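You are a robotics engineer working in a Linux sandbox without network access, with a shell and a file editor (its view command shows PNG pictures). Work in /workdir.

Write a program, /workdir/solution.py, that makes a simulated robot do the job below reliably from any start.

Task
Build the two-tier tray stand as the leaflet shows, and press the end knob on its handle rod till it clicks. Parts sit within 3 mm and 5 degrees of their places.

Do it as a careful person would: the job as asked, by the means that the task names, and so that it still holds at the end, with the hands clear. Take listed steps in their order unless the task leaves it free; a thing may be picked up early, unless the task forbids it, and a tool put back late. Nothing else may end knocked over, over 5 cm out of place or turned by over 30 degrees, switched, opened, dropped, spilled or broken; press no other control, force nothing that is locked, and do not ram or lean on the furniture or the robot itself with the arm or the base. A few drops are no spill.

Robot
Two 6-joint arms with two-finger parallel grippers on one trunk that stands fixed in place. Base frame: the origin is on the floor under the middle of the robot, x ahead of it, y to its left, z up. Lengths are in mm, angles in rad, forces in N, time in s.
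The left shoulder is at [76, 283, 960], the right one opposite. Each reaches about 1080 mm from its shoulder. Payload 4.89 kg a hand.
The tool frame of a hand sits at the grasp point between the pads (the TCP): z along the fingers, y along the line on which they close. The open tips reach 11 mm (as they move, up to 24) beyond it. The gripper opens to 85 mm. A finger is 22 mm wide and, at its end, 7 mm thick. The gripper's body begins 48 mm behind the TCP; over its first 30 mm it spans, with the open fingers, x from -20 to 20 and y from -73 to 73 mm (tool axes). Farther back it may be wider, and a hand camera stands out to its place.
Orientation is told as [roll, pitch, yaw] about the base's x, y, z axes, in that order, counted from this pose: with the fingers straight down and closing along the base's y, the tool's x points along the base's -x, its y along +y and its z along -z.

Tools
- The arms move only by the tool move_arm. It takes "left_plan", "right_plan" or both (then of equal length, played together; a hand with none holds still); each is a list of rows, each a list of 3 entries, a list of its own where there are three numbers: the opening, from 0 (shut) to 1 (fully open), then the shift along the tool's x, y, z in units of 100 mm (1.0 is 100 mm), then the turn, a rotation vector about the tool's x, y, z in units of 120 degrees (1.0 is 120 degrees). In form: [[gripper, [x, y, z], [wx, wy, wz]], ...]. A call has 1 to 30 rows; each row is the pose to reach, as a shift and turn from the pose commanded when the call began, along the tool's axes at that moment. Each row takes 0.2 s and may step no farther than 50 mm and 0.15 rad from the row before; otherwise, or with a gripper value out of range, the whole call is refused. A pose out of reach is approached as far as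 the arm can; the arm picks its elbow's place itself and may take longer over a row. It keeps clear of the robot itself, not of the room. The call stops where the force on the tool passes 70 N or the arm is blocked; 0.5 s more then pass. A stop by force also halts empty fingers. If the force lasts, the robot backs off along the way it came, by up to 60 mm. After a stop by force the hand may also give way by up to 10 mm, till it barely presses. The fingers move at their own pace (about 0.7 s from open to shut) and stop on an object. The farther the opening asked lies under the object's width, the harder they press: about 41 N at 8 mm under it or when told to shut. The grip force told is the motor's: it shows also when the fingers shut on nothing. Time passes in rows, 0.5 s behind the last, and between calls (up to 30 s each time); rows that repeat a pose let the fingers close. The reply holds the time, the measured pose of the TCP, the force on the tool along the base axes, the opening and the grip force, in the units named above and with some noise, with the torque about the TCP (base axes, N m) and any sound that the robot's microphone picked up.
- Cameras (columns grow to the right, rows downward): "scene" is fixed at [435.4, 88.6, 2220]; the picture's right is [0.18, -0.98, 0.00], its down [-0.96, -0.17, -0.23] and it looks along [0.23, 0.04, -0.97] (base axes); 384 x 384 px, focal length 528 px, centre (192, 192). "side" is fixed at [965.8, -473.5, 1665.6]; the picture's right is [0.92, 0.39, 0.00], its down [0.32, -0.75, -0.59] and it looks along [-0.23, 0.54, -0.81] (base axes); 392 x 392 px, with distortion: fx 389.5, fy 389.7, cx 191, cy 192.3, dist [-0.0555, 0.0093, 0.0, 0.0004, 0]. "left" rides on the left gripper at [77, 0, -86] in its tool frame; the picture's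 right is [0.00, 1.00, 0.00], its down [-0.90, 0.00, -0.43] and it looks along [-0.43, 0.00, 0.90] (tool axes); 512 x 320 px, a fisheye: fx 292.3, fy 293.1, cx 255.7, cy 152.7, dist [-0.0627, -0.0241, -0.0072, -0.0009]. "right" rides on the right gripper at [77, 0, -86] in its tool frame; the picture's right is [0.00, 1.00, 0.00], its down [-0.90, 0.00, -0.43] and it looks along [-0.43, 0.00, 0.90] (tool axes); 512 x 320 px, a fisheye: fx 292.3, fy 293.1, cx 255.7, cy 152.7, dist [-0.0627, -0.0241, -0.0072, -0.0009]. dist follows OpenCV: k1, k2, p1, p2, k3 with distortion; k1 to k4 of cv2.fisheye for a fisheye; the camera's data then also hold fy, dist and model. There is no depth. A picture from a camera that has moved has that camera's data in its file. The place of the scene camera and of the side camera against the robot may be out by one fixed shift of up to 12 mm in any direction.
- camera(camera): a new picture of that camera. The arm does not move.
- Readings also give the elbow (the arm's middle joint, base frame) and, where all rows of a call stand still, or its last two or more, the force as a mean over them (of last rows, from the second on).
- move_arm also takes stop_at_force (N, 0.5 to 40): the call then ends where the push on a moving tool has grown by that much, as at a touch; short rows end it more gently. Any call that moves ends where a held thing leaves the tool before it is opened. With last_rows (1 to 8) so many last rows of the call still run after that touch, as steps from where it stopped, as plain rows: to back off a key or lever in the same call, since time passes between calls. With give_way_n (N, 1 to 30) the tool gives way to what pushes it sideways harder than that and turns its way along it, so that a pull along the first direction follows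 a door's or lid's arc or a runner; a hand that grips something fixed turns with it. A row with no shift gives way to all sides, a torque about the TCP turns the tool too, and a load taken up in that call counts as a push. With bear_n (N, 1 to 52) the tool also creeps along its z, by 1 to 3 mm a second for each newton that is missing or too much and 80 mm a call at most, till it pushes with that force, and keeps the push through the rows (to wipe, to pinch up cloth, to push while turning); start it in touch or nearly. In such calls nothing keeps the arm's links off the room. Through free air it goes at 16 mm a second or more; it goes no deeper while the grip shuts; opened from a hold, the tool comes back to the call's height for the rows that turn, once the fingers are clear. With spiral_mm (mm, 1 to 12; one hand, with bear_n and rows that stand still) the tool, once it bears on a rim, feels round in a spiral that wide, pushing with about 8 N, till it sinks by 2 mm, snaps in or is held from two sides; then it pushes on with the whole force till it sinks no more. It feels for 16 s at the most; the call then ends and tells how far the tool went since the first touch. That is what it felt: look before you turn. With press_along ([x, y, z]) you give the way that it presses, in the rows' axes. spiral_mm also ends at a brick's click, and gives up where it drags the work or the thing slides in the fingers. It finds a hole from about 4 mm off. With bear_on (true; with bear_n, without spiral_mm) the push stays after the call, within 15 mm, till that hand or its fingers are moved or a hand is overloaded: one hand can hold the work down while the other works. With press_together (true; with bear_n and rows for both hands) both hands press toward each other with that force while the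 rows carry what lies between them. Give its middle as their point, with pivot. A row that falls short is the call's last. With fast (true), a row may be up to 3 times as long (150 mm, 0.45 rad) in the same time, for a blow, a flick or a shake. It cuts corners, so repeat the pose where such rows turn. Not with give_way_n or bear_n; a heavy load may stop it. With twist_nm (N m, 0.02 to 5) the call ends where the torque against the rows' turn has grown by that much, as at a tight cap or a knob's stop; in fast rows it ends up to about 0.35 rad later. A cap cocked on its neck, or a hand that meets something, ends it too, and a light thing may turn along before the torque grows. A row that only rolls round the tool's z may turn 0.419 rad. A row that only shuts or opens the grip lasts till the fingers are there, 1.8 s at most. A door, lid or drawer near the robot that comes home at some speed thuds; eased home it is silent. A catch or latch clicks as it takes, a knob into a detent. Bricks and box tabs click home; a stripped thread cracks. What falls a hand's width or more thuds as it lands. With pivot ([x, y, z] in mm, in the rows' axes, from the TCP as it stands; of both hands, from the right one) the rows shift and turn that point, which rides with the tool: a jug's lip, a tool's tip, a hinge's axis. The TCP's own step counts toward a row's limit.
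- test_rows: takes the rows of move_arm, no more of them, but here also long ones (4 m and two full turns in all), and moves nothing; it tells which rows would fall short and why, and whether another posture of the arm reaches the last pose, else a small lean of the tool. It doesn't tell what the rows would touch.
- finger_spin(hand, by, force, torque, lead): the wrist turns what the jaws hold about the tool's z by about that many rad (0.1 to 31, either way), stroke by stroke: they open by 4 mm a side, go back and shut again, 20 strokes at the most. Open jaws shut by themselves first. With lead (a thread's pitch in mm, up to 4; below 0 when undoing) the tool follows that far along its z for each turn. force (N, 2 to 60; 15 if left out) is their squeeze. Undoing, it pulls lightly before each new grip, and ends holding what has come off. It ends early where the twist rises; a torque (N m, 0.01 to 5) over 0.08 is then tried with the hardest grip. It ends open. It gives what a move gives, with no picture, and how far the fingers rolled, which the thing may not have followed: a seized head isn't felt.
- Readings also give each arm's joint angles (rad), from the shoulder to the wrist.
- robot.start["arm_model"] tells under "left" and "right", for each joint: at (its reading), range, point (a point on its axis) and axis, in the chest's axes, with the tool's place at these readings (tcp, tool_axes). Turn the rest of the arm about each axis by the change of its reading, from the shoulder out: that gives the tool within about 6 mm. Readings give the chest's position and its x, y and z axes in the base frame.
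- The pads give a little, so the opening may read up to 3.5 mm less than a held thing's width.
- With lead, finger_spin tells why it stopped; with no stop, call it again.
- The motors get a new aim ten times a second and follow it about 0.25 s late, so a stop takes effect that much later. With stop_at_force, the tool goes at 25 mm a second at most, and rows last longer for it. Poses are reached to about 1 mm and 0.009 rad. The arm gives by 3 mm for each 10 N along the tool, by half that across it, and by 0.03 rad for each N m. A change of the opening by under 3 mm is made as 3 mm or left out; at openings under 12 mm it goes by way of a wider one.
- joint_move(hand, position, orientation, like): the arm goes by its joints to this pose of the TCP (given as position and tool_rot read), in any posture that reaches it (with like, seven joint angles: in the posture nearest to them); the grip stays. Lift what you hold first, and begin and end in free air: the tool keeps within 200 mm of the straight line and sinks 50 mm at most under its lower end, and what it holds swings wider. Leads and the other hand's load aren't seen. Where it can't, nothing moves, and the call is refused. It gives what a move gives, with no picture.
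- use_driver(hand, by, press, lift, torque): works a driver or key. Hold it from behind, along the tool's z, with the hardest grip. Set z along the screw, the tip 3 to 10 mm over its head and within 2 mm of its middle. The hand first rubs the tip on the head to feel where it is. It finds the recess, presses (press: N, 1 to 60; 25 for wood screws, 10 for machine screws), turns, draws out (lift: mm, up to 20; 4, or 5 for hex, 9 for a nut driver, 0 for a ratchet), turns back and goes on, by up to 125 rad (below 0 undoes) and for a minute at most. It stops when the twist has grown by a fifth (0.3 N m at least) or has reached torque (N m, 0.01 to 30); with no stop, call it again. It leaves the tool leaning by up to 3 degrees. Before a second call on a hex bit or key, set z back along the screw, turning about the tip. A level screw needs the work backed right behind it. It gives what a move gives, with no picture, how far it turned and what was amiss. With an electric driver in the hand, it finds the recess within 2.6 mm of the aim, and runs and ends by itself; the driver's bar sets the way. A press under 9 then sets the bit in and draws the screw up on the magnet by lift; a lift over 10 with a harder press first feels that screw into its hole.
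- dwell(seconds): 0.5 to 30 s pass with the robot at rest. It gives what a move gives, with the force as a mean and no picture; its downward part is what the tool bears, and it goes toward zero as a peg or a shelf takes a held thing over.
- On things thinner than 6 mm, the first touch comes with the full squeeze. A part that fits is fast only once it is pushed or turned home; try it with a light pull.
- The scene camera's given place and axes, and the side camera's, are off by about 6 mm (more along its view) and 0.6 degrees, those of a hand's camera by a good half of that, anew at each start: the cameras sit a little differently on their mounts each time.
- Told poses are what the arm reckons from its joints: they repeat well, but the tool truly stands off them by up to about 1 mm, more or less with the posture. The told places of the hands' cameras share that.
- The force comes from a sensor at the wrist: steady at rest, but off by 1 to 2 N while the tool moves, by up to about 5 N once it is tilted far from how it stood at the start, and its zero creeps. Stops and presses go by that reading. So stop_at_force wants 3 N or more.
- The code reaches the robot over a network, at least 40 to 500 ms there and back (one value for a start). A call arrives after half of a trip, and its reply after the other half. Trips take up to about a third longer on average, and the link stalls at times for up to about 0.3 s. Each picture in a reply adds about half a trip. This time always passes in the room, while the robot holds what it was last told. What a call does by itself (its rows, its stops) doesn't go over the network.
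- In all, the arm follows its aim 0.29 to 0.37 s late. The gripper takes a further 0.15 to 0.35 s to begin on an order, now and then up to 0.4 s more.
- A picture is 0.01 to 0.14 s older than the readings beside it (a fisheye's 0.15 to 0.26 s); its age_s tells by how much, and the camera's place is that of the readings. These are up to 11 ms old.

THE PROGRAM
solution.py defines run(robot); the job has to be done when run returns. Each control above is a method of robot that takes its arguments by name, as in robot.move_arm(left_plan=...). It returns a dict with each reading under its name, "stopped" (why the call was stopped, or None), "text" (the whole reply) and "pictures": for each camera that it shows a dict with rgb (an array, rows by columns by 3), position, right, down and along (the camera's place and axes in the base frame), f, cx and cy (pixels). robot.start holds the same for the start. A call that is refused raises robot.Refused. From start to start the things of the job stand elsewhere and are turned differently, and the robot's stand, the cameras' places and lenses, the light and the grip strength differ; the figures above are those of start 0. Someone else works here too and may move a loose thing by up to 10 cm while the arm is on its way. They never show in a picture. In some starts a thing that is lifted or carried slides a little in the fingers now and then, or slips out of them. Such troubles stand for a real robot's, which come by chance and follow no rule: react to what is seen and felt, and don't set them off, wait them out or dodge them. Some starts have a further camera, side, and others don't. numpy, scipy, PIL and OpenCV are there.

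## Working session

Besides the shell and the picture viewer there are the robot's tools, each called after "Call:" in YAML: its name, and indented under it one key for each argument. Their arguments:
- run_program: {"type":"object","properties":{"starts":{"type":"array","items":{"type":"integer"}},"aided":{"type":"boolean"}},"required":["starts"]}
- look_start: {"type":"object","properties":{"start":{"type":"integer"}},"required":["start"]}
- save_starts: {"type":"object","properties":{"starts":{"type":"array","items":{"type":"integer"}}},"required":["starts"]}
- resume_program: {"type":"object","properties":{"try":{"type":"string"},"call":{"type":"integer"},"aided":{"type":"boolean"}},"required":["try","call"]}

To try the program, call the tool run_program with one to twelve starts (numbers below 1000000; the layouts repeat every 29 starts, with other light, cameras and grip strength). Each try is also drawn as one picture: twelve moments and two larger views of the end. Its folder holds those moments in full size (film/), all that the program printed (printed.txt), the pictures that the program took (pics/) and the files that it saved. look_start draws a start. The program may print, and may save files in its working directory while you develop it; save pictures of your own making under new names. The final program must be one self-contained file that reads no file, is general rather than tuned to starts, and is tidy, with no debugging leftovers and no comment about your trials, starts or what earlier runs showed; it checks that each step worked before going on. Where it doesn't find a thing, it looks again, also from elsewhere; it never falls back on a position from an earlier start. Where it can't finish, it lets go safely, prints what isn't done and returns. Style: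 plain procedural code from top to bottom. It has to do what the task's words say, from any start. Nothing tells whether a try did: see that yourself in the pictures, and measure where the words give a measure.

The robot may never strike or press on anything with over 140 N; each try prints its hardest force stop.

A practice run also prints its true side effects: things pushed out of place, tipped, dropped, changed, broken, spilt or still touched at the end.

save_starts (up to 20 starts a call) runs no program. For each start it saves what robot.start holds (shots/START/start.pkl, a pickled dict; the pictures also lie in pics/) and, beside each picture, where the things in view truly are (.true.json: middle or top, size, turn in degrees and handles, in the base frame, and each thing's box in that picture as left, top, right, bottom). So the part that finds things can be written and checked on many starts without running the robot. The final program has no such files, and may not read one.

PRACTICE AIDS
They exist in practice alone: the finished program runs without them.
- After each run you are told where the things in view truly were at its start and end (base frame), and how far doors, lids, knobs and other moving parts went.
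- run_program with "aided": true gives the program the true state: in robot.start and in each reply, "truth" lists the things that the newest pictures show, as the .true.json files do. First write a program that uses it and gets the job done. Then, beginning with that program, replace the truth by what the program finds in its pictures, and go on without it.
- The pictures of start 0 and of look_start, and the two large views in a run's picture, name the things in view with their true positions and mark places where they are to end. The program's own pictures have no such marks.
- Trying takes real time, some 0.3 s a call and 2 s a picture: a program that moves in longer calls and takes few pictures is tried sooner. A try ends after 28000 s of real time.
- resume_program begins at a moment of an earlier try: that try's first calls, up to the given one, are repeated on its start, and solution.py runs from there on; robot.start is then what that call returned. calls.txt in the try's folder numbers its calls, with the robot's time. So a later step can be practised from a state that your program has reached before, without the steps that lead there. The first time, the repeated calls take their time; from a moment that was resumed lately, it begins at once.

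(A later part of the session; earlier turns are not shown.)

```bash
cd /workdir && grep -vE "candidate|tried knob|parts |measured|calib" runs/032_start68/log.txt | cut -c1-230 | sed -n '1,12p'; echo ...; grep -vE "candidate|parts |calib" runs/032_start68/log.txt | cut -c1-200 | awk '/stage fetch knob/{f=1} f' | head -120
```

```text
30/f-1   ! move_arm None (right hand out of reach, approached as far as the arm can: row 1 (row 1: the arm would meet the other arm; short by 12.0 mm and 0.0 rad))
31/f-1   ! move_arm None (right hand out of reach, approached as far as the arm can: row 1 (row 1: the arm would meet the other arm; short by 30.0 mm and 0.0 rad))
32/f-1 === stage bearings t 69.40
46/f7 mount left [0.09, 0.16, -0.7] [0.0001, 0.0004, -0.0009] 0.99 [903.88, 148.02, 740.53] [-0.0, -0.0, -1.56]
64/f23 mount right [1.34, -2.25, 1.92] [-0.0055, -0.0027, -0.0011] 0.99 [905.21, 149.08, 740.74] [-0.0, 0.0, -1.57]
65/f23 wall 760.00
65/f38 === stage wide t 137.90
65/f38 located wide [905.21, 149.08, 758.74] [0.0, -0.0, 1.0] [0.0, -1.0, -0.0] 0.99
65/f38 site [850.0, 140.0, 740.74] 0.00 0.37 now 247.50 False
65/f38 located wide [905.21, 149.08, 758.74] [0.0, -0.0, 1.0] [0.0, -1.0, -0.0] 0.99
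65/f38   grasp 0.00 (left [904.84, 229.58, 775.73] [-0.0, 0.0, -1.0] [-1.0, -0.0, 0.0] 25.00)
67/f39   again wide [904.11, 148.24, 758.17] 0.96 320.82
...
261/f128 === stage fetch knob t 481.40
268/f130   tried knob [932.34, -28.77, 752.72] [-0.01, -0.0, 1.0] 0.72 65.33 0.52
268/f132   tried knob [932.12, -28.4, 754.36] [-1.0, 0.01, -0.0] 0.57 58.53 0.20
268/f134   tried knob [930.59, -30.07, 755.57] [-0.84, -0.54, -0.0] 0.54 59.59 0.27
268/f136   tried knob [931.24, -30.36, 754.18] [-0.49, -0.87, -0.0] 0.58 60.40 0.36
268/f138   tried knob [933.49, -28.32, 752.48] [-0.07, -1.0, -0.01] 0.54 59.40 0.17
268/f140   tried knob [934.02, -29.14, 753.39] [0.54, -0.84, 0.0] 0.48 58.54 0.08
268/f142   tried knob [931.96, -30.51, 756.27] [-0.78, 0.62, 0.0] 0.50 59.66 0.00
268/f144   tried knob [931.91, -29.16, 753.69] [0.66, -0.1, 0.75] 0.53 60.62 0.43
268/f146   tried knob [931.57, -29.7, 754.6] [0.47, 0.28, 0.84] 0.60 60.27 0.41
268/f148   tried knob [932.59, -28.54, 755.83] [0.18, 0.82, 0.55] 0.43 58.64 0.00
268/f150   tried knob [930.99, -28.05, 756.31] [-0.44, 0.67, 0.59] 0.45 58.97 0.32
268/f152   tried knob [933.98, -28.42, 752.76] [-0.61, -0.16, 0.77] 0.43 62.94 0.57
268/f154   tried knob [934.35, -27.11, 752.28] [-0.4, -0.45, 0.8] 0.38 61.90 0.57
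268/f156   tried knob [932.38, -26.93, 752.8] [-0.15, -0.55, 0.82] 0.43 61.26 0.56
268/f158   tried knob [930.82, -26.91, 752.94] [0.23, -0.52, 0.82] 0.40 64.67 0.47
268/f159   tried knob [931.91, -30.48, 754.79] [-0.16, -0.32, 0.93] 0.56 63.63
268/f160   tried knob [931.81, -30.51, 754.68] [-0.16, -0.32, 0.94] 0.57 63.54
268/f161   tried knob [931.16, -31.46, 756.38] [-0.16, -0.31, 0.94] 0.53 63.57
268/f162   tried knob [931.31, -31.36, 756.1] [-0.16, -0.31, 0.94] 0.53 63.51
268/f163   tried knob [932.22, -29.66, 755.26] [-0.07, -0.03, 1.0] 0.67 65.64
268/f164   tried knob [930.75, -31.33, 756.79] [-0.29, -0.19, 0.94] 0.54 63.99
268/f165   tried knob [931.76, -29.93, 755.66] [-0.04, -0.02, 1.0] 0.68 65.63
268/f166   tried knob [932.13, -29.36, 754.57] [-0.04, -0.02, 1.0] 0.67 65.59
268/f168   tried knob [932.12, -29.12, 753.41] [-0.01, -0.0, 1.0] 0.72 65.70 0.52
268/f170   tried knob [931.93, -28.97, 755.29] [-1.0, 0.01, -0.0] 0.57 58.66 0.21
268/f172   tried knob [930.33, -30.45, 756.41] [-0.84, -0.54, -0.0] 0.53 59.76 0.27
268/f174   tried knob [930.92, -31.17, 755.6] [-0.49, -0.87, -0.0] 0.57 60.68 0.37
268/f176   tried knob [933.33, -28.62, 753.17] [-0.06, -1.0, -0.01] 0.54 59.55 0.17
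268/f178   tried knob [933.54, -29.75, 754.45] [0.54, -0.84, -0.0] 0.49 58.74 0.08
268/f180   tried knob [931.72, -30.82, 757.01] [-0.79, 0.62, 0.0] 0.50 59.78 0.00
268/f182   tried knob [931.21, -29.65, 755.19] [0.65, -0.1, 0.76] 0.53 61.02 0.42
268/f184   tried knob [931.2, -30.01, 755.53] [0.4, 0.46, 0.79] 0.58 59.82 0.40
268/f186   tried knob [932.24, -29.11, 756.99] [0.18, 0.8, 0.57] 0.42 56.59 0.00
268/f188   tried knob [933.21, -27.32, 751.96] [-0.65, 0.33, 0.68] 0.48 62.05 0.72
268/f190   tried knob [933.69, -28.77, 753.54] [-0.61, -0.14, 0.78] 0.49 63.06 0.56
268/f192   tried knob [933.81, -29.13, 754.43] [-0.41, -0.42, 0.81] 0.44 62.79 0.60
268/f194   tried knob [932.23, -27.27, 753.64] [-0.14, -0.58, 0.8] 0.44 60.67 0.56
268/f196   tried knob [930.35, -28.02, 755.06] [0.24, -0.53, 0.82] 0.42 64.90 0.48
268/f198   tried knob [932.26, -28.91, 752.99] [-0.01, -0.0, 1.0] 0.72 65.39 0.52
268/f200   tried knob [932.1, -28.66, 754.74] [-1.0, 0.01, -0.0] 0.56 58.60 0.21
268/f202   tried knob [931.63, -30.78, 754.83] [-0.83, -0.56, -0.01] 0.61 59.66 0.31
268/f204   tried knob [931.05, -30.79, 754.92] [-0.49, -0.87, -0.0] 0.58 60.55 0.36
268/f206   tried knob [933.45, -28.42, 752.78] [-0.07, -1.0, -0.01] 0.52 59.49 0.17
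268/f208   tried knob [933.79, -29.46, 753.88] [0.54, -0.84, 0.0] 0.49 58.64 0.08
268/f210   tried knob [931.8, -30.7, 756.7] [-0.78, 0.62, 0.0] 0.51 59.73 0.00
268/f212   tried knob [931.57, -29.43, 754.42] [0.65, -0.1, 0.75] 0.56 60.57 0.42
268/f214   tried knob [931.53, -29.58, 754.9] [0.38, 0.48, 0.79] 0.54 59.50 0.40
268/f216   tried knob [932.42, -28.81, 756.36] [0.17, 0.81, 0.56] 0.42 58.75 0.00
268/f218   tried knob [930.73, -28.39, 756.89] [-0.44, 0.68, 0.59] 0.45 59.12 0.31
268/f220   tried knob [934.0, -28.58, 753.13] [-0.61, -0.16, 0.78] 0.46 62.96 0.56
268/f222   tried knob [934.99, -27.13, 753.06] [-0.43, -0.46, 0.78] 0.35 62.15 0.56
268/f224   tried knob [932.49, -26.86, 752.76] [-0.12, -0.57, 0.81] 0.44 61.52 0.55
268/f226   tried knob [930.65, -27.57, 754.1] [0.23, -0.53, 0.82] 0.41 64.70 0.48
268/f227   tried knob [1089.87, 67.14, 762.2] [-0.28, -0.91, 0.31] 0.35 71.18
268/f228   tried knob [1089.51, 66.9, 762.54] [-0.3, -0.9, 0.32] 0.34 71.51
268/f229   tried knob [1086.92, 65.2, 765.13] [-0.41, -0.81, 0.42] 0.33 72.85
268/f230   tried knob [1091.56, 66.92, 760.41] [-0.4, -0.82, 0.4] 0.35 71.84
268/f232   tried knob [1092.09, 65.54, 762.22] [-0.0, -0.0, 1.0] 0.19 70.34 0.55
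268/f234   tried knob [1089.23, 68.74, 760.78] [-1.0, -0.02, 0.0] 0.26 68.61 0.60
268/f236   tried knob [1088.55, 70.91, 761.27] [-0.9, -0.43, 0.0] 0.24 71.07 0.68
268/f238   tried knob [1089.69, 70.44, 763.37] [-0.4, -0.92, 0.0] 0.31 70.52 0.48
268/f240   tried knob [1089.6, 68.6, 762.6] [-0.04, -1.0, -0.0] 0.36 68.40 0.26
268/f242   tried knob [1091.25, 64.79, 760.99] [0.38, -0.92, -0.0] 0.27 66.65 0.12
268/f244   tried knob [1090.07, 62.18, 757.81] [-0.92, 0.38, -0.0] 0.23 64.97 0.36
268/f246   tried knob [1089.17, 67.27, 761.86] [0.78, 0.05, 0.63] 0.33 67.07 0.00
268/f248   tried knob [1090.28, 65.07, 760.45] [0.55, 0.52, 0.66] 0.26 67.00 0.00
268/f250   tried knob [1089.48, 67.07, 762.21] [-0.17, 0.8, 0.58] 0.33 66.85 0.13
268/f252   tried knob [1090.44, 64.74, 761.03] [-0.52, 0.51, 0.68] 0.37 70.40 0.50
268/f254   tried knob [1090.78, 65.26, 761.32] [-0.71, 0.01, 0.71] 0.31 72.01 0.73
268/f256   tried knob [1090.21, 68.72, 761.55] [-0.56, -0.5, 0.66] 0.29 71.06 0.81
268/f258   tried knob [1089.78, 67.06, 763.15] [-0.1, -0.76, 0.64] 0.24 72.18 0.67
268/f260   tried knob [1089.94, 65.26, 761.6] [0.67, -0.34, 0.66] 0.40 66.42 0.00
268/f262   tried knob [1093.8, 65.49, 760.4] [-0.0, -0.0, 1.0] 0.21 70.01 0.56
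268/f264   tried knob [1090.63, 68.61, 759.31] [-1.0, -0.0, 0.0] 0.26 68.28 0.60
268/f266   tried knob [1089.56, 71.25, 760.25] [-0.91, -0.42, -0.0] 0.24 70.65 0.67
268/f268   tried knob [1090.92, 70.32, 762.04] [-0.39, -0.92, 0.0] 0.30 70.28 0.47
268/f270   tried knob [1091.07, 68.5, 761.12] [-0.04, -1.0, -0.0] 0.36 68.11 0.26
268/f272   tried knob [1092.86, 64.78, 759.69] [0.34, -0.94, -0.0] 0.28 66.40 0.14
268/f274   tried knob [1091.16, 64.12, 757.17] [-0.89, 0.45, -0.0] 0.21 64.52 0.36
268/f276   tried knob [1090.56, 67.77, 760.45] [0.78, 0.05, 0.63] 0.33 66.79 0.00
268/f278   tried knob [1091.67, 64.32, 758.94] [0.55, 0.5, 0.68] 0.28 64.88 0.00
268/f280   tried knob [1090.61, 64.18, 759.75] [-0.18, 0.78, 0.6] 0.31 63.86 0.20
268/f282   tried knob [1092.36, 64.28, 759.06] [-0.53, 0.52, 0.67] 0.36 69.99 0.50
268/f284   tried knob [1092.12, 66.31, 759.77] [-0.71, 0.0, 0.71] 0.32 71.62 0.74
268/f286   tried knob [1091.58, 68.79, 760.03] [-0.56, -0.5, 0.65] 0.28 70.75 0.80
268/f288   tried knob [1091.75, 66.99, 761.54] [-0.12, -0.77, 0.63] 0.27 71.87 0.70
268/f290   tried knob [1091.2, 64.79, 760.07] [0.68, -0.34, 0.65] 0.42 66.24 0.00
268/f291   tried knob [932.32, -29.36, 752.87] [0.38, -0.24, -0.89] 0.45 65.11
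268/f292   tried knob [931.32, -29.87, 754.35] [-0.01, 0.03, -1.0] 0.67 65.64
268/f293   tried knob [932.23, -30.26, 755.1] [0.11, 0.03, -0.99] 0.62 65.50
268/f294   tried knob [932.25, -30.21, 755.04] [0.11, 0.03, -0.99] 0.62 65.48
268/f295   tried knob [931.52, -30.15, 754.61] [0.01, 0.02, -1.0] 0.66 66.08
268/f296   tried knob [932.13, -30.96, 756.12] [0.12, 0.01, -0.99] 0.57 65.74
268/f297   tried knob [933.13, -28.64, 750.11] [0.05, -0.07, -1.0] 0.63 65.23
268/f298   tried knob [931.82, -29.54, 754.77] [0.04, 0.07, -1.0] 0.55 65.67
268/f300   tried knob [932.21, -28.98, 753.12] [-0.01, -0.0, 1.0] 0.71 65.41 0.52
268/f302   tried knob [932.07, -28.75, 754.88] [-1.0, 0.01, -0.0] 0.57 58.61 0.21
268/f304   tried knob [930.46, -30.24, 756.01] [-0.85, -0.53, -0.0] 0.54 59.67 0.27
268/f306   tried knob [931.03, -30.85, 755.03] [-0.49, -0.87, 0.0] 0.57 60.58 0.36
268/f308   tried knob [933.33, -28.52, 752.83] [-0.07, -1.0, -0.01] 0.54 59.48 0.17
268/f310   tried knob [933.61, -29.64, 754.2] [0.53, -0.85, -0.0] 0.48 58.71 0.08
268/f312   tried knob [931.82, -30.7, 756.63] [-0.79, 0.61, 0.0] 0.51 59.72 0.00
268/f314   tried knob [931.54, -29.38, 754.44] [0.66, -0.1, 0.75] 0.55 60.77 0.43
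268/f316   tried knob [931.42, -29.92, 755.01] [0.48, 0.27, 0.84] 0.60 60.33 0.41
268/f318   tried knob [931.81, -30.81, 755.79] [-0.08, 0.54, 0.84] 0.50 63.03 0.47
268/f320   tried knob [930.75, -28.05, 756.21] [-0.46, 0.73, 0.5] 0.44 56.48 0.33
268/f322   tried knob [933.91, -28.67, 753.24] [-0.6, -0.16, 0.78] 0.46 62.76 0.56
268/f324   tried knob [933.13, -28.05, 753.51] [-0.36, -0.44, 0.82] 0.45 62.09 0.58
268/f326   tried knob [932.33, -26.8, 753.03] [-0.12, -0.59, 0.8] 0.42 60.83 0.55
268/f328   tried knob [930.64, -27.76, 754.32] [0.23, -0.52, 0.82] 0.43 64.75 0.48
268/f330   tried knob [932.19, -29.02, 753.2] [-0.01, -0.0, 1.0] 0.72 65.66 0.52
268/f332   tried knob [932.01, -28.83, 755.02] [-1.0, 0.01, -0.0] 0.58 58.62 0.21
268/f334   tried knob [931.52, -30.92, 755.11] [-0.81, -0.58, -0.01] 0.61 59.75 0.32
268/f336   tried knob [931.0, -30.91, 755.13] [-0.49, -0.87, 0.0] 0.58 60.60 0.36
268/f338   tried knob [933.28, -28.59, 752.95] [-0.07, -1.0, -0.01] 0.54 59.50 0.17
268/f340   tried knob [933.63, -29.61, 754.2] [0.54, -0.84, -0.0] 0.49 58.70 0.08
268/f342   tried knob [931.72, -30.8, 756.85] [-0.78, 0.62, 0.0] 0.50 59.77 0.00
268/f344   tried knob [931.34, -29.58, 754.94] [0.65, -0.1, 0.76] 0.55 60.90 0.42
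268/f346   tried knob [931.38, -29.97, 755.09] [0.47, 0.27, 0.84] 0.61 60.36 0.41
```

View /workdir/runs/032_start68/film.png

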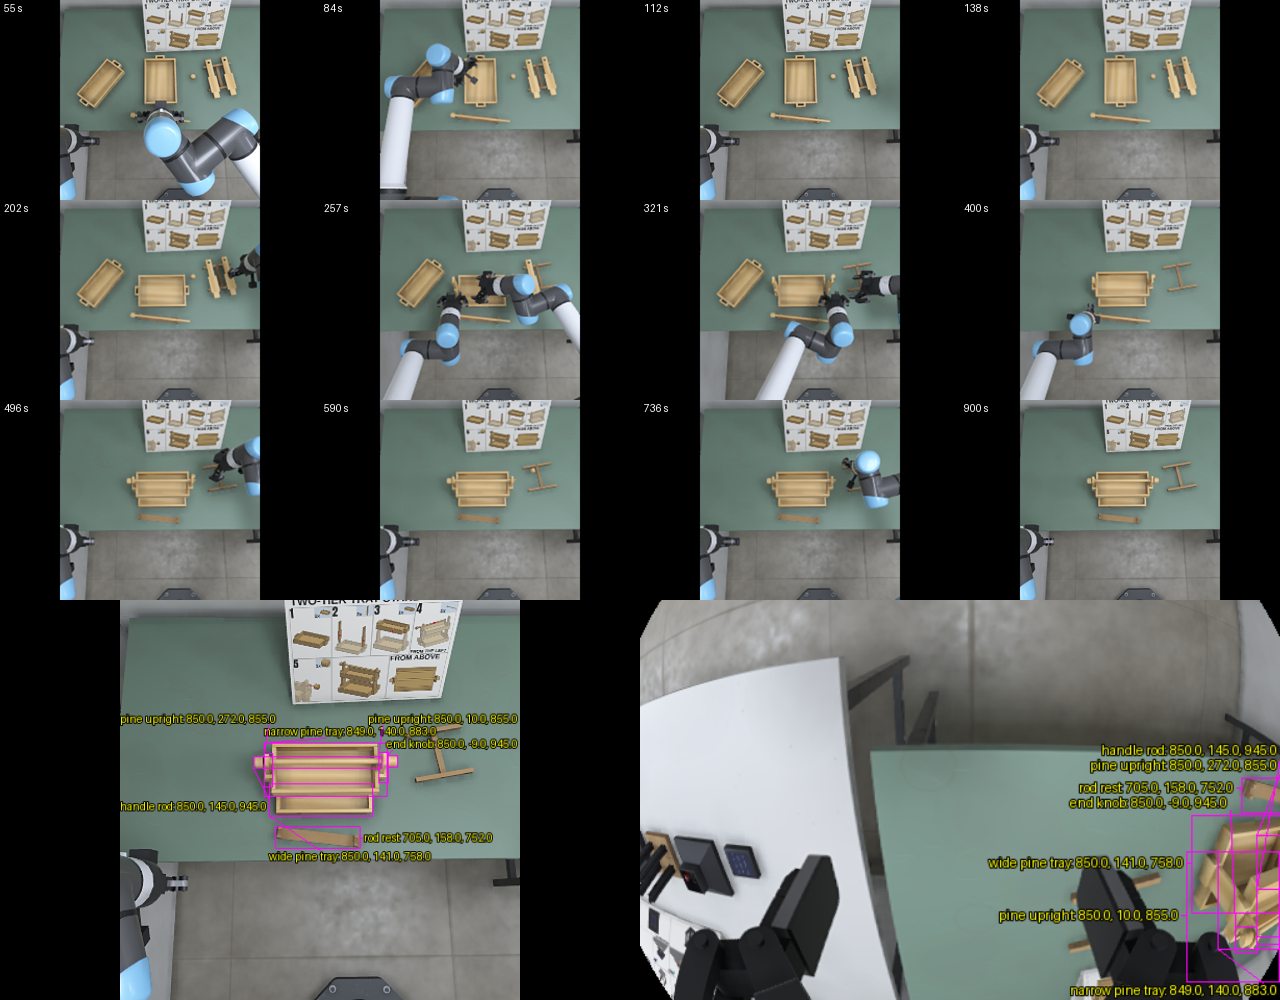

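```bash
cd /workdir && grep -vE "candidate|parts |calib|tried knob" runs/032_start68/log.txt | cut -c1-200 | awk '/stage fetch knob/{f=1} f' | head -90
```

```text
261/f128 === stage fetch knob t 481.40
268/f466 located knob [932.46, -28.61, 752.36] [-0.02, -0.0, 1.0] [1.0, -0.0, 0.02] 0.72
268/f466   grasp 0.57 (right [932.88, -39.13, 767.04] [-0.04, 0.78, -0.62] [-0.05, 0.62, 0.78] 42)
271/f467   again knob [932.06, -28.89, 751.97] 0.87 34.80
273/f468   again knob [932.08, -28.94, 752.41] 0.81 36.16
273/f469   again knob [932.03, -28.92, 752.3] 0.89 70.52
277/f469 gripped knob 25.50 [1.8, 0.1, -0.5] [0.3, -0.31, 0.02]
281/f470   in hand right knob change [0.4, 0.23, -0.47] [-0.0003, -0.0026, 0.0001] 0.77 22.30
281/f470   carry at 806.88 0
283/f470   ! move_arm stopped in row 14 (right hand): the held thing left the tool; the commanded pose is now the measured one (stopped in row 14 (right hand): the held thing left the tool; the comman
283/f470 TROUBLE knob the part slipped out of the right hand 
283/f470 === stage trouble knob 0 t 558.60
299/f472   measured [848.0, 140.11, 740.02] 0.18 ((0.84 1829.70))
299/f473 === stage fetch knob t 589.80
311/f598 located knob [965.56, -139.25, 755.15] [-0.94, -0.33, -0.01] [-0.18, 0.47, 0.87] 0.88
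311/f598   grasp 4.08 (right [949.74, -144.78, 764.26] [0.74, 0.26, -0.62] [-0.58, -0.2, -0.79] 42)
313/f599   again knob [964.5, -139.19, 754.77] 0.79 28.40
315/f600   again knob [964.76, -138.58, 754.12] 0.87 42.81
315/f601   again knob [964.79, -138.78, 754.25] 0.89 71.19
317/f601   ! move_arm stopped in row 6 (right hand): the force on the tool changed by as much as was asked; the commanded pose now lies on the row's line, as far along as the tool got (stopped in row 
317/f601 BLOCKED [0.28, 0.57, 6.68]
324/f615 located knob [965.71, -139.33, 754.76] [-0.95, -0.33, -0.01] [-0.01, -0.0, 1.0] 0.89
324/f615   grasp 4.67 (right [955.93, -142.7, 767.2] [0.35, 0.12, -0.93] [-0.88, -0.3, -0.37] 42)
326/f616   again knob [964.8, -139.13, 755.95] 0.82 42.44
328/f617   again knob [964.67, -139.08, 755.0] 0.81 45.00
328/f618   again knob [964.71, -139.09, 755.4] 0.87 87.45
330/f618   ! move_arm stopped in row 6 (right hand): the force on the tool changed by as much as was asked; the commanded pose now lies on the row's line, as far along as the tool got (stopped in row 
330/f618 BLOCKED [0.03, -0.25, 4.83]
337/f632 located knob [965.5, -139.38, 754.71] [-0.94, -0.33, -0.01] [-0.01, -0.0, 1.0] 0.88
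337/f632   grasp 5.41 (right [949.72, -144.93, 764.31] [0.74, 0.26, -0.62] [-0.59, -0.21, -0.78] 33)
339/f633   again knob [964.63, -139.0, 754.77] 0.79 31.00
341/f634   again knob [965.04, -138.83, 754.1] 0.87 42.80
341/f635   again knob [965.04, -138.84, 754.23] 0.87 74.38
343/f635   ! move_arm stopped in row 6 (right hand): the force on the tool changed by as much as was asked; the commanded pose now lies on the row's line, as far along as the tool got (stopped in row 
343/f635 BLOCKED [-0.26, -0.34, 6.97]
350/f649 located knob [965.58, -139.34, 754.81] [-0.94, -0.33, -0.01] [-0.01, 0.0, 1.0] 0.88
350/f649   grasp 5.80 (right [955.83, -142.79, 767.25] [0.35, 0.12, -0.93] [-0.88, -0.31, -0.37] 33)
352/f650   again knob [964.52, -139.35, 755.71] 0.82 42.42
354/f651   again knob [964.61, -139.11, 755.02] 0.81 45.00
354/f652   again knob [964.47, -139.23, 755.38] 0.86 87.41
356/f652   ! move_arm stopped in row 6 (right hand): the force on the tool changed by as much as was asked; the commanded pose now lies on the row's line, as far along as the tool got (stopped in row 
356/f652 BLOCKED [0.43, -0.29, 5.7]
363/f666 located knob [965.23, -139.45, 755.17] [-0.94, -0.33, -0.01] [-0.01, -0.0, 1.0] 0.88
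363/f666   grasp 6.82 (right [956.94, -147.0, 771.38] [0.27, 0.35, -0.9] [-0.91, -0.22, -0.36] 42)
365/f667   again knob [965.03, -139.68, 755.4] 0.80 42.15
367/f668   again knob [964.68, -139.22, 755.11] 0.84 45.00
367/f669   again knob [964.84, -139.41, 755.21] 0.85 87.11
369/f669   ! move_arm stopped in row 6 (right hand): the force on the tool changed by as much as was asked; the commanded pose now lies on the row's line, as far along as the tool got (stopped in row 
369/f669 BLOCKED [0.57, -1.03, 6.93]
376/f683 located knob [965.52, -139.58, 754.66] [-0.94, -0.33, -0.01] [-0.01, 0.0, 1.0] 0.89
376/f683   grasp 8.20 (right [957.24, -147.23, 771.36] [0.27, 0.35, -0.9] [-0.91, -0.22, -0.36] 33)
378/f684   again knob [964.85, -139.51, 755.28] 0.81 42.13
380/f685   again knob [964.73, -139.3, 755.11] 0.82 45.00
380/f686   again knob [964.72, -139.41, 755.26] 0.87 87.18
382/f686   ! move_arm stopped in row 6 (right hand): the force on the tool changed by as much as was asked; the commanded pose now lies on the row's line, as far along as the tool got (stopped in row 
382/f686 BLOCKED [-0.11, -1.67, 6.19]
383/f686 TROUBLE knob the hands cannot get at the knob 
383/f686 === stage trouble knob 1 t 792.60
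394/f688   measured [847.93, 140.11, 740.0] 0.17 ((0.85 1833.88))
394/f689 === stage fetch knob t 812.10
400/f703 located knob [965.73, -139.27, 754.73] [-0.95, -0.32, -0.02] [-0.02, -0.0, 1.0] 0.89
400/f703   grasp 7.14 (right [954.39, -138.38, 771.38] [0.44, -0.11, -0.89] [-0.85, -0.39, -0.37] 42)
402/f704   again knob [964.87, -138.91, 755.3] 0.86 41.45
404/f705   again knob [964.92, -138.78, 755.05] 0.85 45.00
404/f706   again knob [964.77, -138.83, 755.25] 0.89 87.13
408/f706 gripped knob 25.50 [0.4, -1.0, 1.6] [0.42, -0.43, 0.33]
412/f707   in hand right knob change [0.46, 0.19, 0.39] [0.0002, 0.003, 0.0013] 0.70 23.30
412/f707   carry at 803.93 0
413/f707 === stage press knob t 862.10
415/f708   measured [848.27, 140.83, 740.62] 0.08 ((0.82 461.27) (0.73 23.30))
415/f709   in hand right knob change [0.01, 0.06, 0.54] [0.0005, -0.0062, 0.0017] 0.73 23.30
415/f709   line up [-1.22, 0.95, 1.49] [-0.0114, -0.0035, 0.0046]
417/f709   settled [-0.2, -0.1, -0.31] [-0.0022, -0.0042, 0.0039]
418/f709   push right 27.90 went [0.3, 27.5, 0.6] [0.4, -0.3, 0.6] None
419/f709 knob on [0.0, -0.3, 0.4] [0.63, 0.8, -7.6]
420/f709 press 1 [0.46, 0.75, -10.16] [-0.3, -2.8, 0.5] [-0.4, 3.1, 0.2] [840.6, 311.3, 956.1]
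421/f709 press 2 [0.68, 0.67, -10.09] [-0.3, -6.0, 0.7] [-0.5, 6.5, 0.2] [840.5, 310.7, 956.0]
422/f709 press 3 [0.21, 0.73, -9.95] [-0.2, -9.1, 0.7] [-0.6, 9.3, -0.1] [840.6, 310.4, 956.0]
423/f709 press 4 [0.81, 0.69, -9.72] [-0.5, -11.7, 0.9] [-0.5, 11.8, -0.3] [840.8, 310.2, 956.0]
424/f709 press 5 [0.68, 0.63, -10.05] [0.0, -15.4, 0.6] [-0.5, 15.6, -0.1] [841.0, 310.4, 956.1]
425/f709   ! move_arm None (heard: snap)
425/f709 press 6 [0.54, 0.38, -10.92] [-0.2, -16.7, 0.8] [-0.6, 16.8, -0.4] [841.2, 310.2, 956.2]
426/f709 unloaded [0.3, -0.4, 0.5] [-0.2, 0.3, -0.6] [0.11, 0.47, -10.89]
426/f709 clicked True
434/f710   measured [848.93, 140.87, 740.24] 0.13 ((0.80 1298.83) (0.70 70.56))
434/f711 seated knob [-0.16, 0.37, -0.86] [-0.0013, -0.0002, -0.0002]
436/f711 === stage end t 900.20
436/f711 done 900.20 real 699.94 cpu 201.92
```

```bash
cd /workdir && grep -vE "candidate|calib|tried knob" runs/030_start71/log.txt | cut -c1-210 | awk '/stage fetch rod/{f=1} /stage fetch knob/{f=0} f' | grep -v "parts " | head -70; grep -E "TROUBLE|MOVED|BLOCKED|put down|make way|push left 17" runs/030*/log.txt | grep -v start68 | cut -c1-150
```

```text
160/f90 === stage fetch rod t 314.70
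160/f90 located rod [686.61, 116.51, 761.81] [0.22, 0.98, -0.0] [-0.0, -0.0, -1.0] 0.91
160/f90   grasp 0.25 (left [714.98, 258.75, 776.09] [0.24, -0.05, -0.97] [0.22, 0.98, -0.0] 42)
165/f91   again rod [689.6, 115.94, 760.39] 0.89 168.73
167/f92   again rod [688.93, 116.46, 761.71] 0.93 118.64
167/f93   again rod [689.39, 116.15, 760.8] 0.91 287.48
171/f93 gripped rod 25.60 [-0.8, 0.7, 0.0] [-0.35, -0.49, 0.22]
173/f94   in hand left rod change [-0.13, 0.03, -1.33] [-0.0001, 0.003, 0.0038] 0.68 49.20
173/f94   carry at 840.64 2
175/f95   in hand left rod change [0.05, 0.07, -0.68] [-0.0001, -0.0003, -0.0033] 0.82 47.20
176/f95 === stage insert rod t 348.80
181/f96   measured [874.73, 156.97, 739.9] 4.15 ((0.88 924.47) (0.92 404.00))
181/f97   in hand left rod change [1.02, -0.72, -1.39] [0.0015, -0.0034, 0.004] 0.92 403.90
181/f97   line up [3.83, -16.23, 0.23] [0.0009, -0.0051, -0.0046]
182/f97   settled [-0.57, 0.27, 0.43] [0.0009, -0.0051, -0.0046]
187/f98   measured [874.52, 157.43, 739.7] 4.09 ((0.86 924.84) (0.94 413.87))
187/f99   in hand left rod change [-0.71, -0.12, -0.08] [0.0002, 0.0, -0.0002] 0.94 413.78
187/f99   line up [-0.52, 1.57, 0.08] [0.0001, -0.0051, -0.0054]
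189/f99   settled [-0.22, -0.33, 0.18] [0.0001, -0.0051, -0.0054]
190/f99   push left 21 went [1.1, -20.9, -0.7] [-1.5, 1.6, -1.0] None
195/f100   measured [874.11, 157.53, 740.06] 4.21 ((0.87 912.75) (0.95 411.43))
195/f101   in hand left rod change [-0.08, -0.21, -0.06] [0.0004, 0.0012, 0.0002] 0.95 414.16
195/f101 threaded left 13.85 [1.02, -8.84, 200.94]
199/f101   push left 236.85 went [11.1, -236.3, 1.2] [-1.4, 1.2, -1.2] None
199/f101 === stage second hole t 385.60
204/f102   measured [874.53, 157.31, 739.98] 4.26 ((0.90 1284.26) (0.87 434.57))
204/f103   in hand left rod change [-0.15, -0.19, -0.34] [0.0003, 0.0114, -0.0088] 0.88 435.70
204/f103   line up [-3.13, -3.2, 1.8] [-0.0051, -0.0054, -0.0111]
207/f103   settled [-0.01, 0.32, -0.24] [-0.0004, 0.0008, -0.0021]
212/f104   measured [874.47, 157.15, 740.25] 4.50 ((0.90 1277.49) (0.89 436.13))
212/f105   in hand left rod change [0.19, 0.01, -0.78] [0.0001, -0.0083, 0.0076] 0.90 435.50
212/f105   line up [3.63, -0.6, -1.5] [0.0039, 0.0011, 0.0124]
216/f105   settled [0.06, 0.35, -0.4] [0.0039, 0.0001, 0.0034]
221/f106   measured [874.52, 157.3, 739.86] 4.17 ((0.90 1291.83) (0.90 436.29))
221/f107   in hand left rod change [0.0, 0.2, 0.38] [-0.0004, 0.0087, -0.0043] 0.89 435.50
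221/f107   line up [-2.69, 1.12, 1.06] [-0.0027, -0.0003, -0.0091]
228/f107   settled [-0.67, -0.6, 0.29] [0.0014, -0.0031, -0.0021]
233/f108   measured [874.52, 157.22, 740.0] 4.26 ((0.90 1282.73) (0.85 434.95))
233/f109   in hand left rod change [-0.71, 0.13, 0.39] [-0.0003, 0.0052, -0.0051] 0.88 435.21
233/f109   line up [-3.24, 0.07, 1.25] [-0.0004, -0.0033, -0.0089]
234/f109   settled [0.46, 0.05, 0.45] [-0.0004, -0.0033, 0.0001]
234/f109 TROUBLE rod the part does not line up 
234/f109 === stage trouble rod 0 t 422.30
241/f109   push left 270 went [-11.7, 270.0, -0.9] [-1.7, 0.4, -1.1] None
241/f109   carry at 954.35 2
249/f111   measured [873.54, 157.33, 740.16] 4.59 ((0.88 1938.70))
249/f112 === stage fetch rod t 464.90
249/f112   carry at 849.29 2
251/f113   in hand left rod change [0.54, 0.64, 0.17] [-0.0005, 0.0071, 0.0065] 0.83 47.20
252/f113 === stage insert rod t 473.20
257/f114   measured [873.73, 157.28, 740.24] 4.35 ((0.88 928.64) (0.94 407.73))
257/f115   in hand left rod change [0.43, -0.59, 0.02] [0.0012, 0.0259, 0.0032] 0.94 407.57
257/f115   line up [-0.92, -15.82, 8.16] [-0.0265, -0.0062, -0.0091]
258/f115   settled [0.07, -0.02, -0.25] [0.0024, -0.0015, -0.0022]
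263/f116   measured [874.06, 157.53, 739.87] 4.41 ((0.89 928.76) (0.94 416.03))
263/f117   in hand left rod change [-0.57, -0.24, -0.1] [0.0004, 0.0033, -0.0002] 0.93 415.92
263/f117   line up [-0.02, 0.62, 0.15] [-0.0005, -0.0017, -0.0036]
265/f117   settled [-0.22, -0.28, 0.15] [-0.0005, -0.0017, -0.0036]
266/f117   push left 21 went [0.7, -21.0, -0.6] [-0.9, 1.8, -0.7] None
271/f118   measured [873.83, 157.02, 739.97] 4.72 ((0.90 909.70) (0.96 414.51))
271/f119   in hand left rod change [-0.47, -0.39, 0.26] [0.0007, -0.0029, -0.0007] 0.96 413.08
271/f119 threaded left 12.99 [-0.36, -7.99, 201.24]
275/f119   push left 237.81 went [10.5, -238.1, 0.5] [-1.6, 1.5, -1.2] None
275/f119 === stage second hole t 509.90
280/f120   measured [874.01, 156.62, 740.01] 4.90 ((0.88 1300.27) (0.90 437.43))
280/f121   in hand left rod change [-0.37, -0.42, -0.94] [0.0008, 0.0053, -0.0032] 0.91 435.74
280/f121   line up [1.46, -2.28, 0.73] [-0.0006, -0.0017, 0.0041]
283/f121   settled [-0.14, 0.11, 0.43] [-0.0016, -0.0017, 0.0041]
284/f121   push left 21 went [0.5, -21.3, -0.5] [-1.4, 1.9, -0.8] None
289/f122   measured [874.21, 156.21, 739.86] 4.57 ((0.86 1407.15) (0.90 400.31))
runs/030_start61/log.txt:72/f56   push left 17 went [0.5, 0.6, -16.7] [-1.7, 0.7, 1.1] None
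runs/030_start61/log.txt:114/f81   push left 17 went [0.3, 0.1, -16.8] [-1.7, 0.2, 0.9] None
runs/030_start62/log.txt:37/f33 MOVED?
runs/030_start62/log.txt:95/f53   push left 17 went [0.2, 0.4, -16.5] [1.2, 1.5, 0.1] None
runs/030_start62/log.txt:138/f82   push left 17 went [0.1, 0.1, -16.9] [1.6, 1.3, -0.2] None
runs/030_start62/log.txt:270/f130 TROUBLE knob the part slipped out of the right hand 
runs/030_start62/log.txt:331/f459 put down knob [930.0, -292.0, 752.71] [0.87, -0.5, 0.0]
runs/030_start63/log.txt:83/f61   push left 17 went [0.2, 0.4, -17.3] [2.2, 1.2, 3.6] None
runs/030_start63/log.txt:124/f82   push left 17 went [-0.1, -0.1, -17.1] [1.9, 1.3, 3.5] None
runs/030_start63/log.txt:136/f86 MOVED?
runs/030_start64/log.txt:83/f51   push left 17 went [0.1, -0.1, -17.1] [-0.7, -0.8, 2.0] None
runs/030_start64/log.txt:126/f72   push left 17 went [0.0, -0.2, -11.5] [-0.6, -0.8, 1.6] stopped in row 12 (left hand): the force on the tool changed
runs/030_start64/log.txt:132/f74   push left 17 went [0.1, -0.2, -17.1] [-1.1, -0.6, 1.8] None
runs/030_start65/log.txt:68/f51   push left 17 went [-0.1, -0.1, -16.8] [-1.0, -1.6, -1.3] None
runs/030_start65/log.txt:110/f73   push left 17 went [0.1, 0.0, -16.6] [-1.7, -1.4, -2.0] None
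runs/030_start66/log.txt:82/f50   push left 17 went [-0.4, 0.3, -17.3] [0.9, 0.7, -1.3] None
runs/030_start66/log.txt:128/f74   push left 17 went [0.4, -0.1, -17.0] [1.0, 0.2, -1.1] None
runs/030_start66/log.txt:270/f129 MOVED?
runs/030_start67/log.txt:83/f44   push left 17 went [0.1, 0.0, -16.7] [-0.2, 2.2, 0.0] None
runs/030_start67/log.txt:126/f60   push left 17 went [0.0, 0.0, -16.8] [0.0, 1.3, 0.4] None
runs/030_start69/log.txt:85/f51   push left 17 went [0.3, 0.0, -16.7] [0.5, -1.0, 0.1] None
runs/030_start69/log.txt:127/f63   push left 17 went [0.2, -0.2, -16.3] [0.5, -1.2, 0.3] None
runs/030_start70/log.txt:82/f67   push left 17 went [-0.2, 0.3, -12.5] [-0.2, 0.1, -2.3] stopped in row 12 (left hand): the force on the tool changed 
runs/030_start70/log.txt:89/f69   push left 17 went [-0.5, 0.0, -11.6] [-1.1, 0.2, -1.5] stopped in row 12 (left hand): the force on the tool changed 
runs/030_start70/log.txt:96/f71   push left 17 went [0.1, -0.5, -11.9] [-1.0, 0.2, -2.3] stopped in row 12 (left hand): the force on the tool changed 
runs/030_start70/log.txt:102/f73   push left 17 went [0.1, 0.2, -12.0] [-0.9, 0.5, -2.4] stopped in row 12 (left hand): the force on the tool changed 
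runs/030_start70/log.txt:109/f75   push left 17 went [0.3, -0.6, -16.3] [-1.0, 0.0, -1.4] None
runs/030_start70/log.txt:161/f103   push left 17 went [0.2, 0.1, -16.7] [-0.7, -0.3, -0.5] None
runs/030_start70/log.txt:284/f151 MOVED?
runs/030_start71/log.txt:72/f54   push left 17 went [0.3, 0.0, -16.6] [-2.1, 0.7, -1.0] None
runs/030_start71/log.txt:116/f77   push left 17 went [-0.2, -0.2, -17.4] [-2.5, 0.8, -1.0] None
runs/030_start71/log.txt:234/f109 TROUBLE rod the part does not line up 
runs/030_start71/log.txt:320/f143 TROUBLE knob the part slipped out of the right hand 
runs/030_start79/log.txt:84/f54   push left 17 went [-0.1, 0.1, -17.0] [-2.2, 0.4, 0.4] None
runs/030_start79/log.txt:125/f71   push left 17 went [-0.1, 0.6, -17.0] [-2.2, 0.0, 0.8] None
```

```bash
cd /workdir && grep -vE "candidate|calib|tried knob" runs/030_start70/log.txt | cut -c1-210 | awk '/stage fetch left upright/{f=1} /stage fetch right/{f=0} f' | grep -v "  ! move" | head -70; grep -E "mount" runs/030_start70/log.txt;  grep -vE "candidate|calib|tried knob" runs/030_start64/log.txt | cut -c1-210 | awk '/stage insert right upright/{f=1} /stage fetch narrow/{f=0} f' | grep -v "  ! move" | grep -v parts
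```

```text
48/f35 === stage fetch left upright t 122.40
48/f35 located upright [862.79, -292.07, 761.38] [0.98, 0.19, 0.0] [-0.19, 0.98, 0.0] 0.88
48/f35   grasp 0.00 (right [823.01, -299.65, 778.15] [0.0, 0.0, -1.0] [-0.98, -0.19, -0.0] 62)
51/f36   again upright [862.33, -291.84, 762.3] 0.89 236.68
53/f37   again upright [863.68, -291.92, 762.31] 0.89 175.45
53/f38   again upright [863.18, -291.86, 762.25] 0.90 413.60
57/f38 gripped upright 45.80 [0.0, -0.5, 0.1] [0.17, -0.02, -0.2]
59/f39   hold unclear 0.75 100.91
59/f41   tried upright [916.62, -281.8, 827.97] [0.82, 0.16, -0.55] 0.00 0.00
59/f42   tried upright [863.15, -292.11, 820.49] [0.98, 0.18, -0.02] 0.74 105.37
59/f43   tried upright [946.34, -276.18, 797.62] [0.83, 0.16, -0.53] 0.00 0.00
59/f44   tried upright [884.81, -287.59, 837.12] [0.83, 0.16, -0.53] 0.17 37.00
59/f44   in hand right upright change [-0.2, -0.05, 0.26] [0.0018, 0.001, 0.0012] 0.75 100.91
59/f44   carry at 855.20 0
61/f45   hold unclear 0.76 104.96
61/f47   tried upright [845.25, 231.33, 957.37] [-0.0, 0.94, 0.34] 0.00 0.00
61/f48   tried upright [845.31, 328.8, 984.18] [-0.0, 0.93, 0.36] 0.00 0.00
61/f49   tried upright [845.22, 236.76, 948.88] [-0.0, 0.93, 0.37] 0.00 0.00
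61/f50   tried upright [846.04, 212.88, 912.77] [0.0, 0.6, 0.8] 0.74 105.07
61/f51   tried upright [845.86, 214.03, 911.81] [-0.0, 0.62, 0.79] 0.73 107.48
61/f52   tried upright [846.2, 211.81, 913.56] [0.0, 0.59, 0.81] 0.75 102.58
61/f53   tried upright [846.24, 211.57, 913.81] [0.0, 0.59, 0.81] 0.76 102.43
61/f54   tried upright [846.58, 159.02, 912.02] [-0.01, 0.94, 0.34] 0.15 49.80
61/f54   in hand right upright change [-0.33, -0.74, 0.49] [-0.0016, -0.0016, 0.0011] 0.76 104.96
65/f55   hold unclear 0.79 232.40
65/f57   tried upright [845.04, 212.29, 912.75] [0.0, 0.6, 0.8] 0.78 232.40
65/f58   tried upright [845.08, 212.17, 912.64] [0.0, 0.6, 0.8] 0.77 233.38
65/f59   tried upright [845.07, 212.21, 912.7] [0.0, 0.6, 0.8] 0.77 233.39
65/f60   tried upright [845.06, 212.25, 912.68] [0.0, 0.6, 0.8] 0.78 233.39
65/f61   tried upright [845.04, 193.09, 887.31] [0.01, 0.6, 0.8] 0.61 220.58
65/f62   tried upright [846.92, 230.0, 957.16] [-0.01, 0.94, 0.33] 0.20 75.00
65/f63   tried upright [845.25, 200.44, 947.27] [-0.0, 0.93, 0.36] 0.18 67.86
65/f63   in hand right upright change [-0.19, -0.04, 0.85] [-0.0031, -0.0008, 0.0005] 0.79 232.40
68/f63 handover 10.10 [-1.2, 1.9, -3.3] [1.0, -2.5, -0.6]
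72/f63 === stage insert left upright t 168.70
72/f63   carry at 920.45 0
76/f64   measured [870.81, 80.04, 740.23] 0.25 ((0.98 366.76) (0.91 223.29))
76/f65     parts wide:(0.98 366 [0.0009, -0.0003, 0.0009])
76/f65   in hand left upright change [1.01, 0.05, 0.33] [0.0008, -0.0008, 0.0009] 0.91 223.29
80/f66   measured [870.74, 80.28, 740.09] 0.23 ((0.98 366.08) (0.89 236.77))
80/f67     parts wide:(0.98 366 [-0.0001, 0.0002, 0.0006])
80/f67   in hand left upright change [0.38, 0.0, 0.4] [-0.0, -0.0002, 0.0002] 0.89 236.77
80/f67   line up [-0.11, -0.02, -1.61] [0.0003, -0.0003, -0.0047]
81/f67   settled [-0.11, 0.08, -0.21] [0.0003, -0.0003, -0.0047]
82/f67   push left 17 went [-0.2, 0.3, -12.5] [-0.2, 0.1, -2.3] stopped in row 12 (left hand): the force on the tool changed by as much as was asked; the commanded pose now lies on the row's line, as far along 
86/f68   measured [870.61, 80.34, 739.98] 0.29 ((0.98 380.80) (0.87 236.85))
86/f69     parts wide:(0.98 380 [-0.0002, 0.0, 0.0004])
86/f69   in hand left upright change [0.14, 0.33, 0.02] [-0.0041, -0.0005, -0.0035] 0.88 236.85
86/f69   line up [-0.29, -0.57, -2.76] [-0.0005, 0.0002, -0.0041]
88/f69   settled [-0.5, 0.19, 0.34] [-0.0005, 0.0002, 0.0049]
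89/f69   push left 17 went [-0.5, 0.0, -11.6] [-1.1, 0.2, -1.5] stopped in row 12 (left hand): the force on the tool changed by as much as was asked; the commanded pose now lies on the row's line, as far along 
93/f70   measured [870.65, 80.17, 740.07] 0.33 ((0.98 367.66) (0.87 236.69))
93/f71     parts wide:(0.98 367 [0.0, -0.0002, 0.0005])
93/f71   in hand left upright change [-0.29, -0.27, 0.09] [-0.0038, 0.0005, -0.0046] 0.87 236.69
93/f71   line up [-0.8, -0.63, -1.4] [-0.0032, 0.0028, 0.0028]
95/f71   settled [-0.19, -0.18, -0.06] [0.0038, -0.0021, 0.0028]
96/f71   push left 17 went [0.1, -0.5, -11.9] [-1.0, 0.2, -2.3] stopped in row 12 (left hand): the force on the tool changed by as much as was asked; the commanded pose now lies on the row's line, as far along 
100/f72   measured [870.66, 79.96, 739.98] 0.25 ((0.98 380.78) (0.88 236.83))
100/f73     parts wide:(0.98 381 [0.0, -0.0003, 0.0004])
100/f73   in hand left upright change [0.14, 0.15, -0.04] [-0.0011, -0.0002, 0.0002] 0.88 236.83
100/f73   line up [-0.82, -0.22, -2.61] [0.0007, 0.0009, 0.0019]
101/f73   settled [-0.32, 0.38, -0.31] [0.0007, 0.0009, 0.0019]
102/f73   push left 17 went [0.1, 0.2, -12.0] [-0.9, 0.5, -2.4] stopped in row 12 (left hand): the force on the tool changed by as much as was asked; the commanded pose now lies on the row's line, as far along 
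106/f74   measured [870.57, 79.54, 740.06] 0.27 ((0.98 367.66) (0.89 236.82))
106/f75     parts wide:(0.98 367 [-0.0001, -0.0005, 0.0006])
106/f75   in hand left upright change [-0.0376, -0.0091, -0.0818] [-0.0031, 0.0002, -0.0034] 0.89 236.82
106/f75   line up [-0.57, -0.43, -1.9] [0.001, 0.0009, 0.0021]
108/f75   settled [0.21, -0.33, 0.39] [0.001, 0.0019, 0.0021]
109/f75   push left 17 went [0.3, -0.6, -16.3] [-1.0, 0.0, -1.4] None
110/f75   push left 26.20 went [0.1, 0.2, -23.8] [-1.6, 0.1, 2.7] None
16/f7 mount left [-1.82, 0.65, 1.07] [-0.0057, -0.0022, 0.004] 0.94 [881.49, 52.1, 738.81] [0.0, 0.0, 0.082]
32/f15 mount right [1.56, 1.11, -5.31] [-0.0004, -0.0013, -0.0061] 0.97 [883.26, 52.22, 740.85] [0.0, -0.0, 0.083]
116/f68 === stage insert right upright t 245.80
116/f68   carry at 920.81 0
120/f69   measured [839.82, 79.83, 740.19] -0.35 ((0.92 553.53) (0.83 232.23))
120/f70   in hand left upright change [-0.15, -0.02, 0.24] [-0.0016, -0.0017, -0.0045] 0.83 232.23
124/f71   measured [839.83, 79.97, 740.01] -0.39 ((0.92 506.58) (0.85 242.81))
124/f72   in hand left upright change [0.1, -0.11, 0.0] [-0.005, 0.0029, -0.004] 0.85 242.81
124/f72   line up [-0.21, -0.38, -2.24] [0.0001, 0.0005, -0.0009]
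125/f72   settled [-0.21, -0.48, -0.04] [0.0001, 0.0005, -0.0009]
126/f72   push left 17 went [0.0, -0.2, -11.5] [-0.6, -0.8, 1.6] stopped in row 12 (left hand): the force on the tool changed by as much as was asked; the commanded pose now lies on the row's line, as far along
130/f73   measured [839.88, 80.03, 740.04] -0.41 ((0.91 505.49) (0.86 243.86))
130/f74   in hand left upright change [0.03, 0.07, 0.15] [-0.0049, -0.0001, -0.0051] 0.86 243.86
130/f74   line up [-0.19, -0.04, -2.38] [0.0003, 0.0007, -0.0011]
131/f74   settled [-0.19, -0.24, -0.28] [0.0003, 0.0007, -0.0011]
132/f74   push left 17 went [0.1, -0.2, -17.1] [-1.1, -0.6, 1.8] None
133/f74   push left 25.40 went [0.3, 0.0, -23.3] [-0.8, 0.0, 5.0] None
139/f75   measured [839.94, 80.17, 739.8] -0.32 ((0.92 682.34) (0.84 324.33))
139/f76 seated right upright [0.29, -0.07, 0.74] [-0.0007, -0.0025, 0.0004]
```

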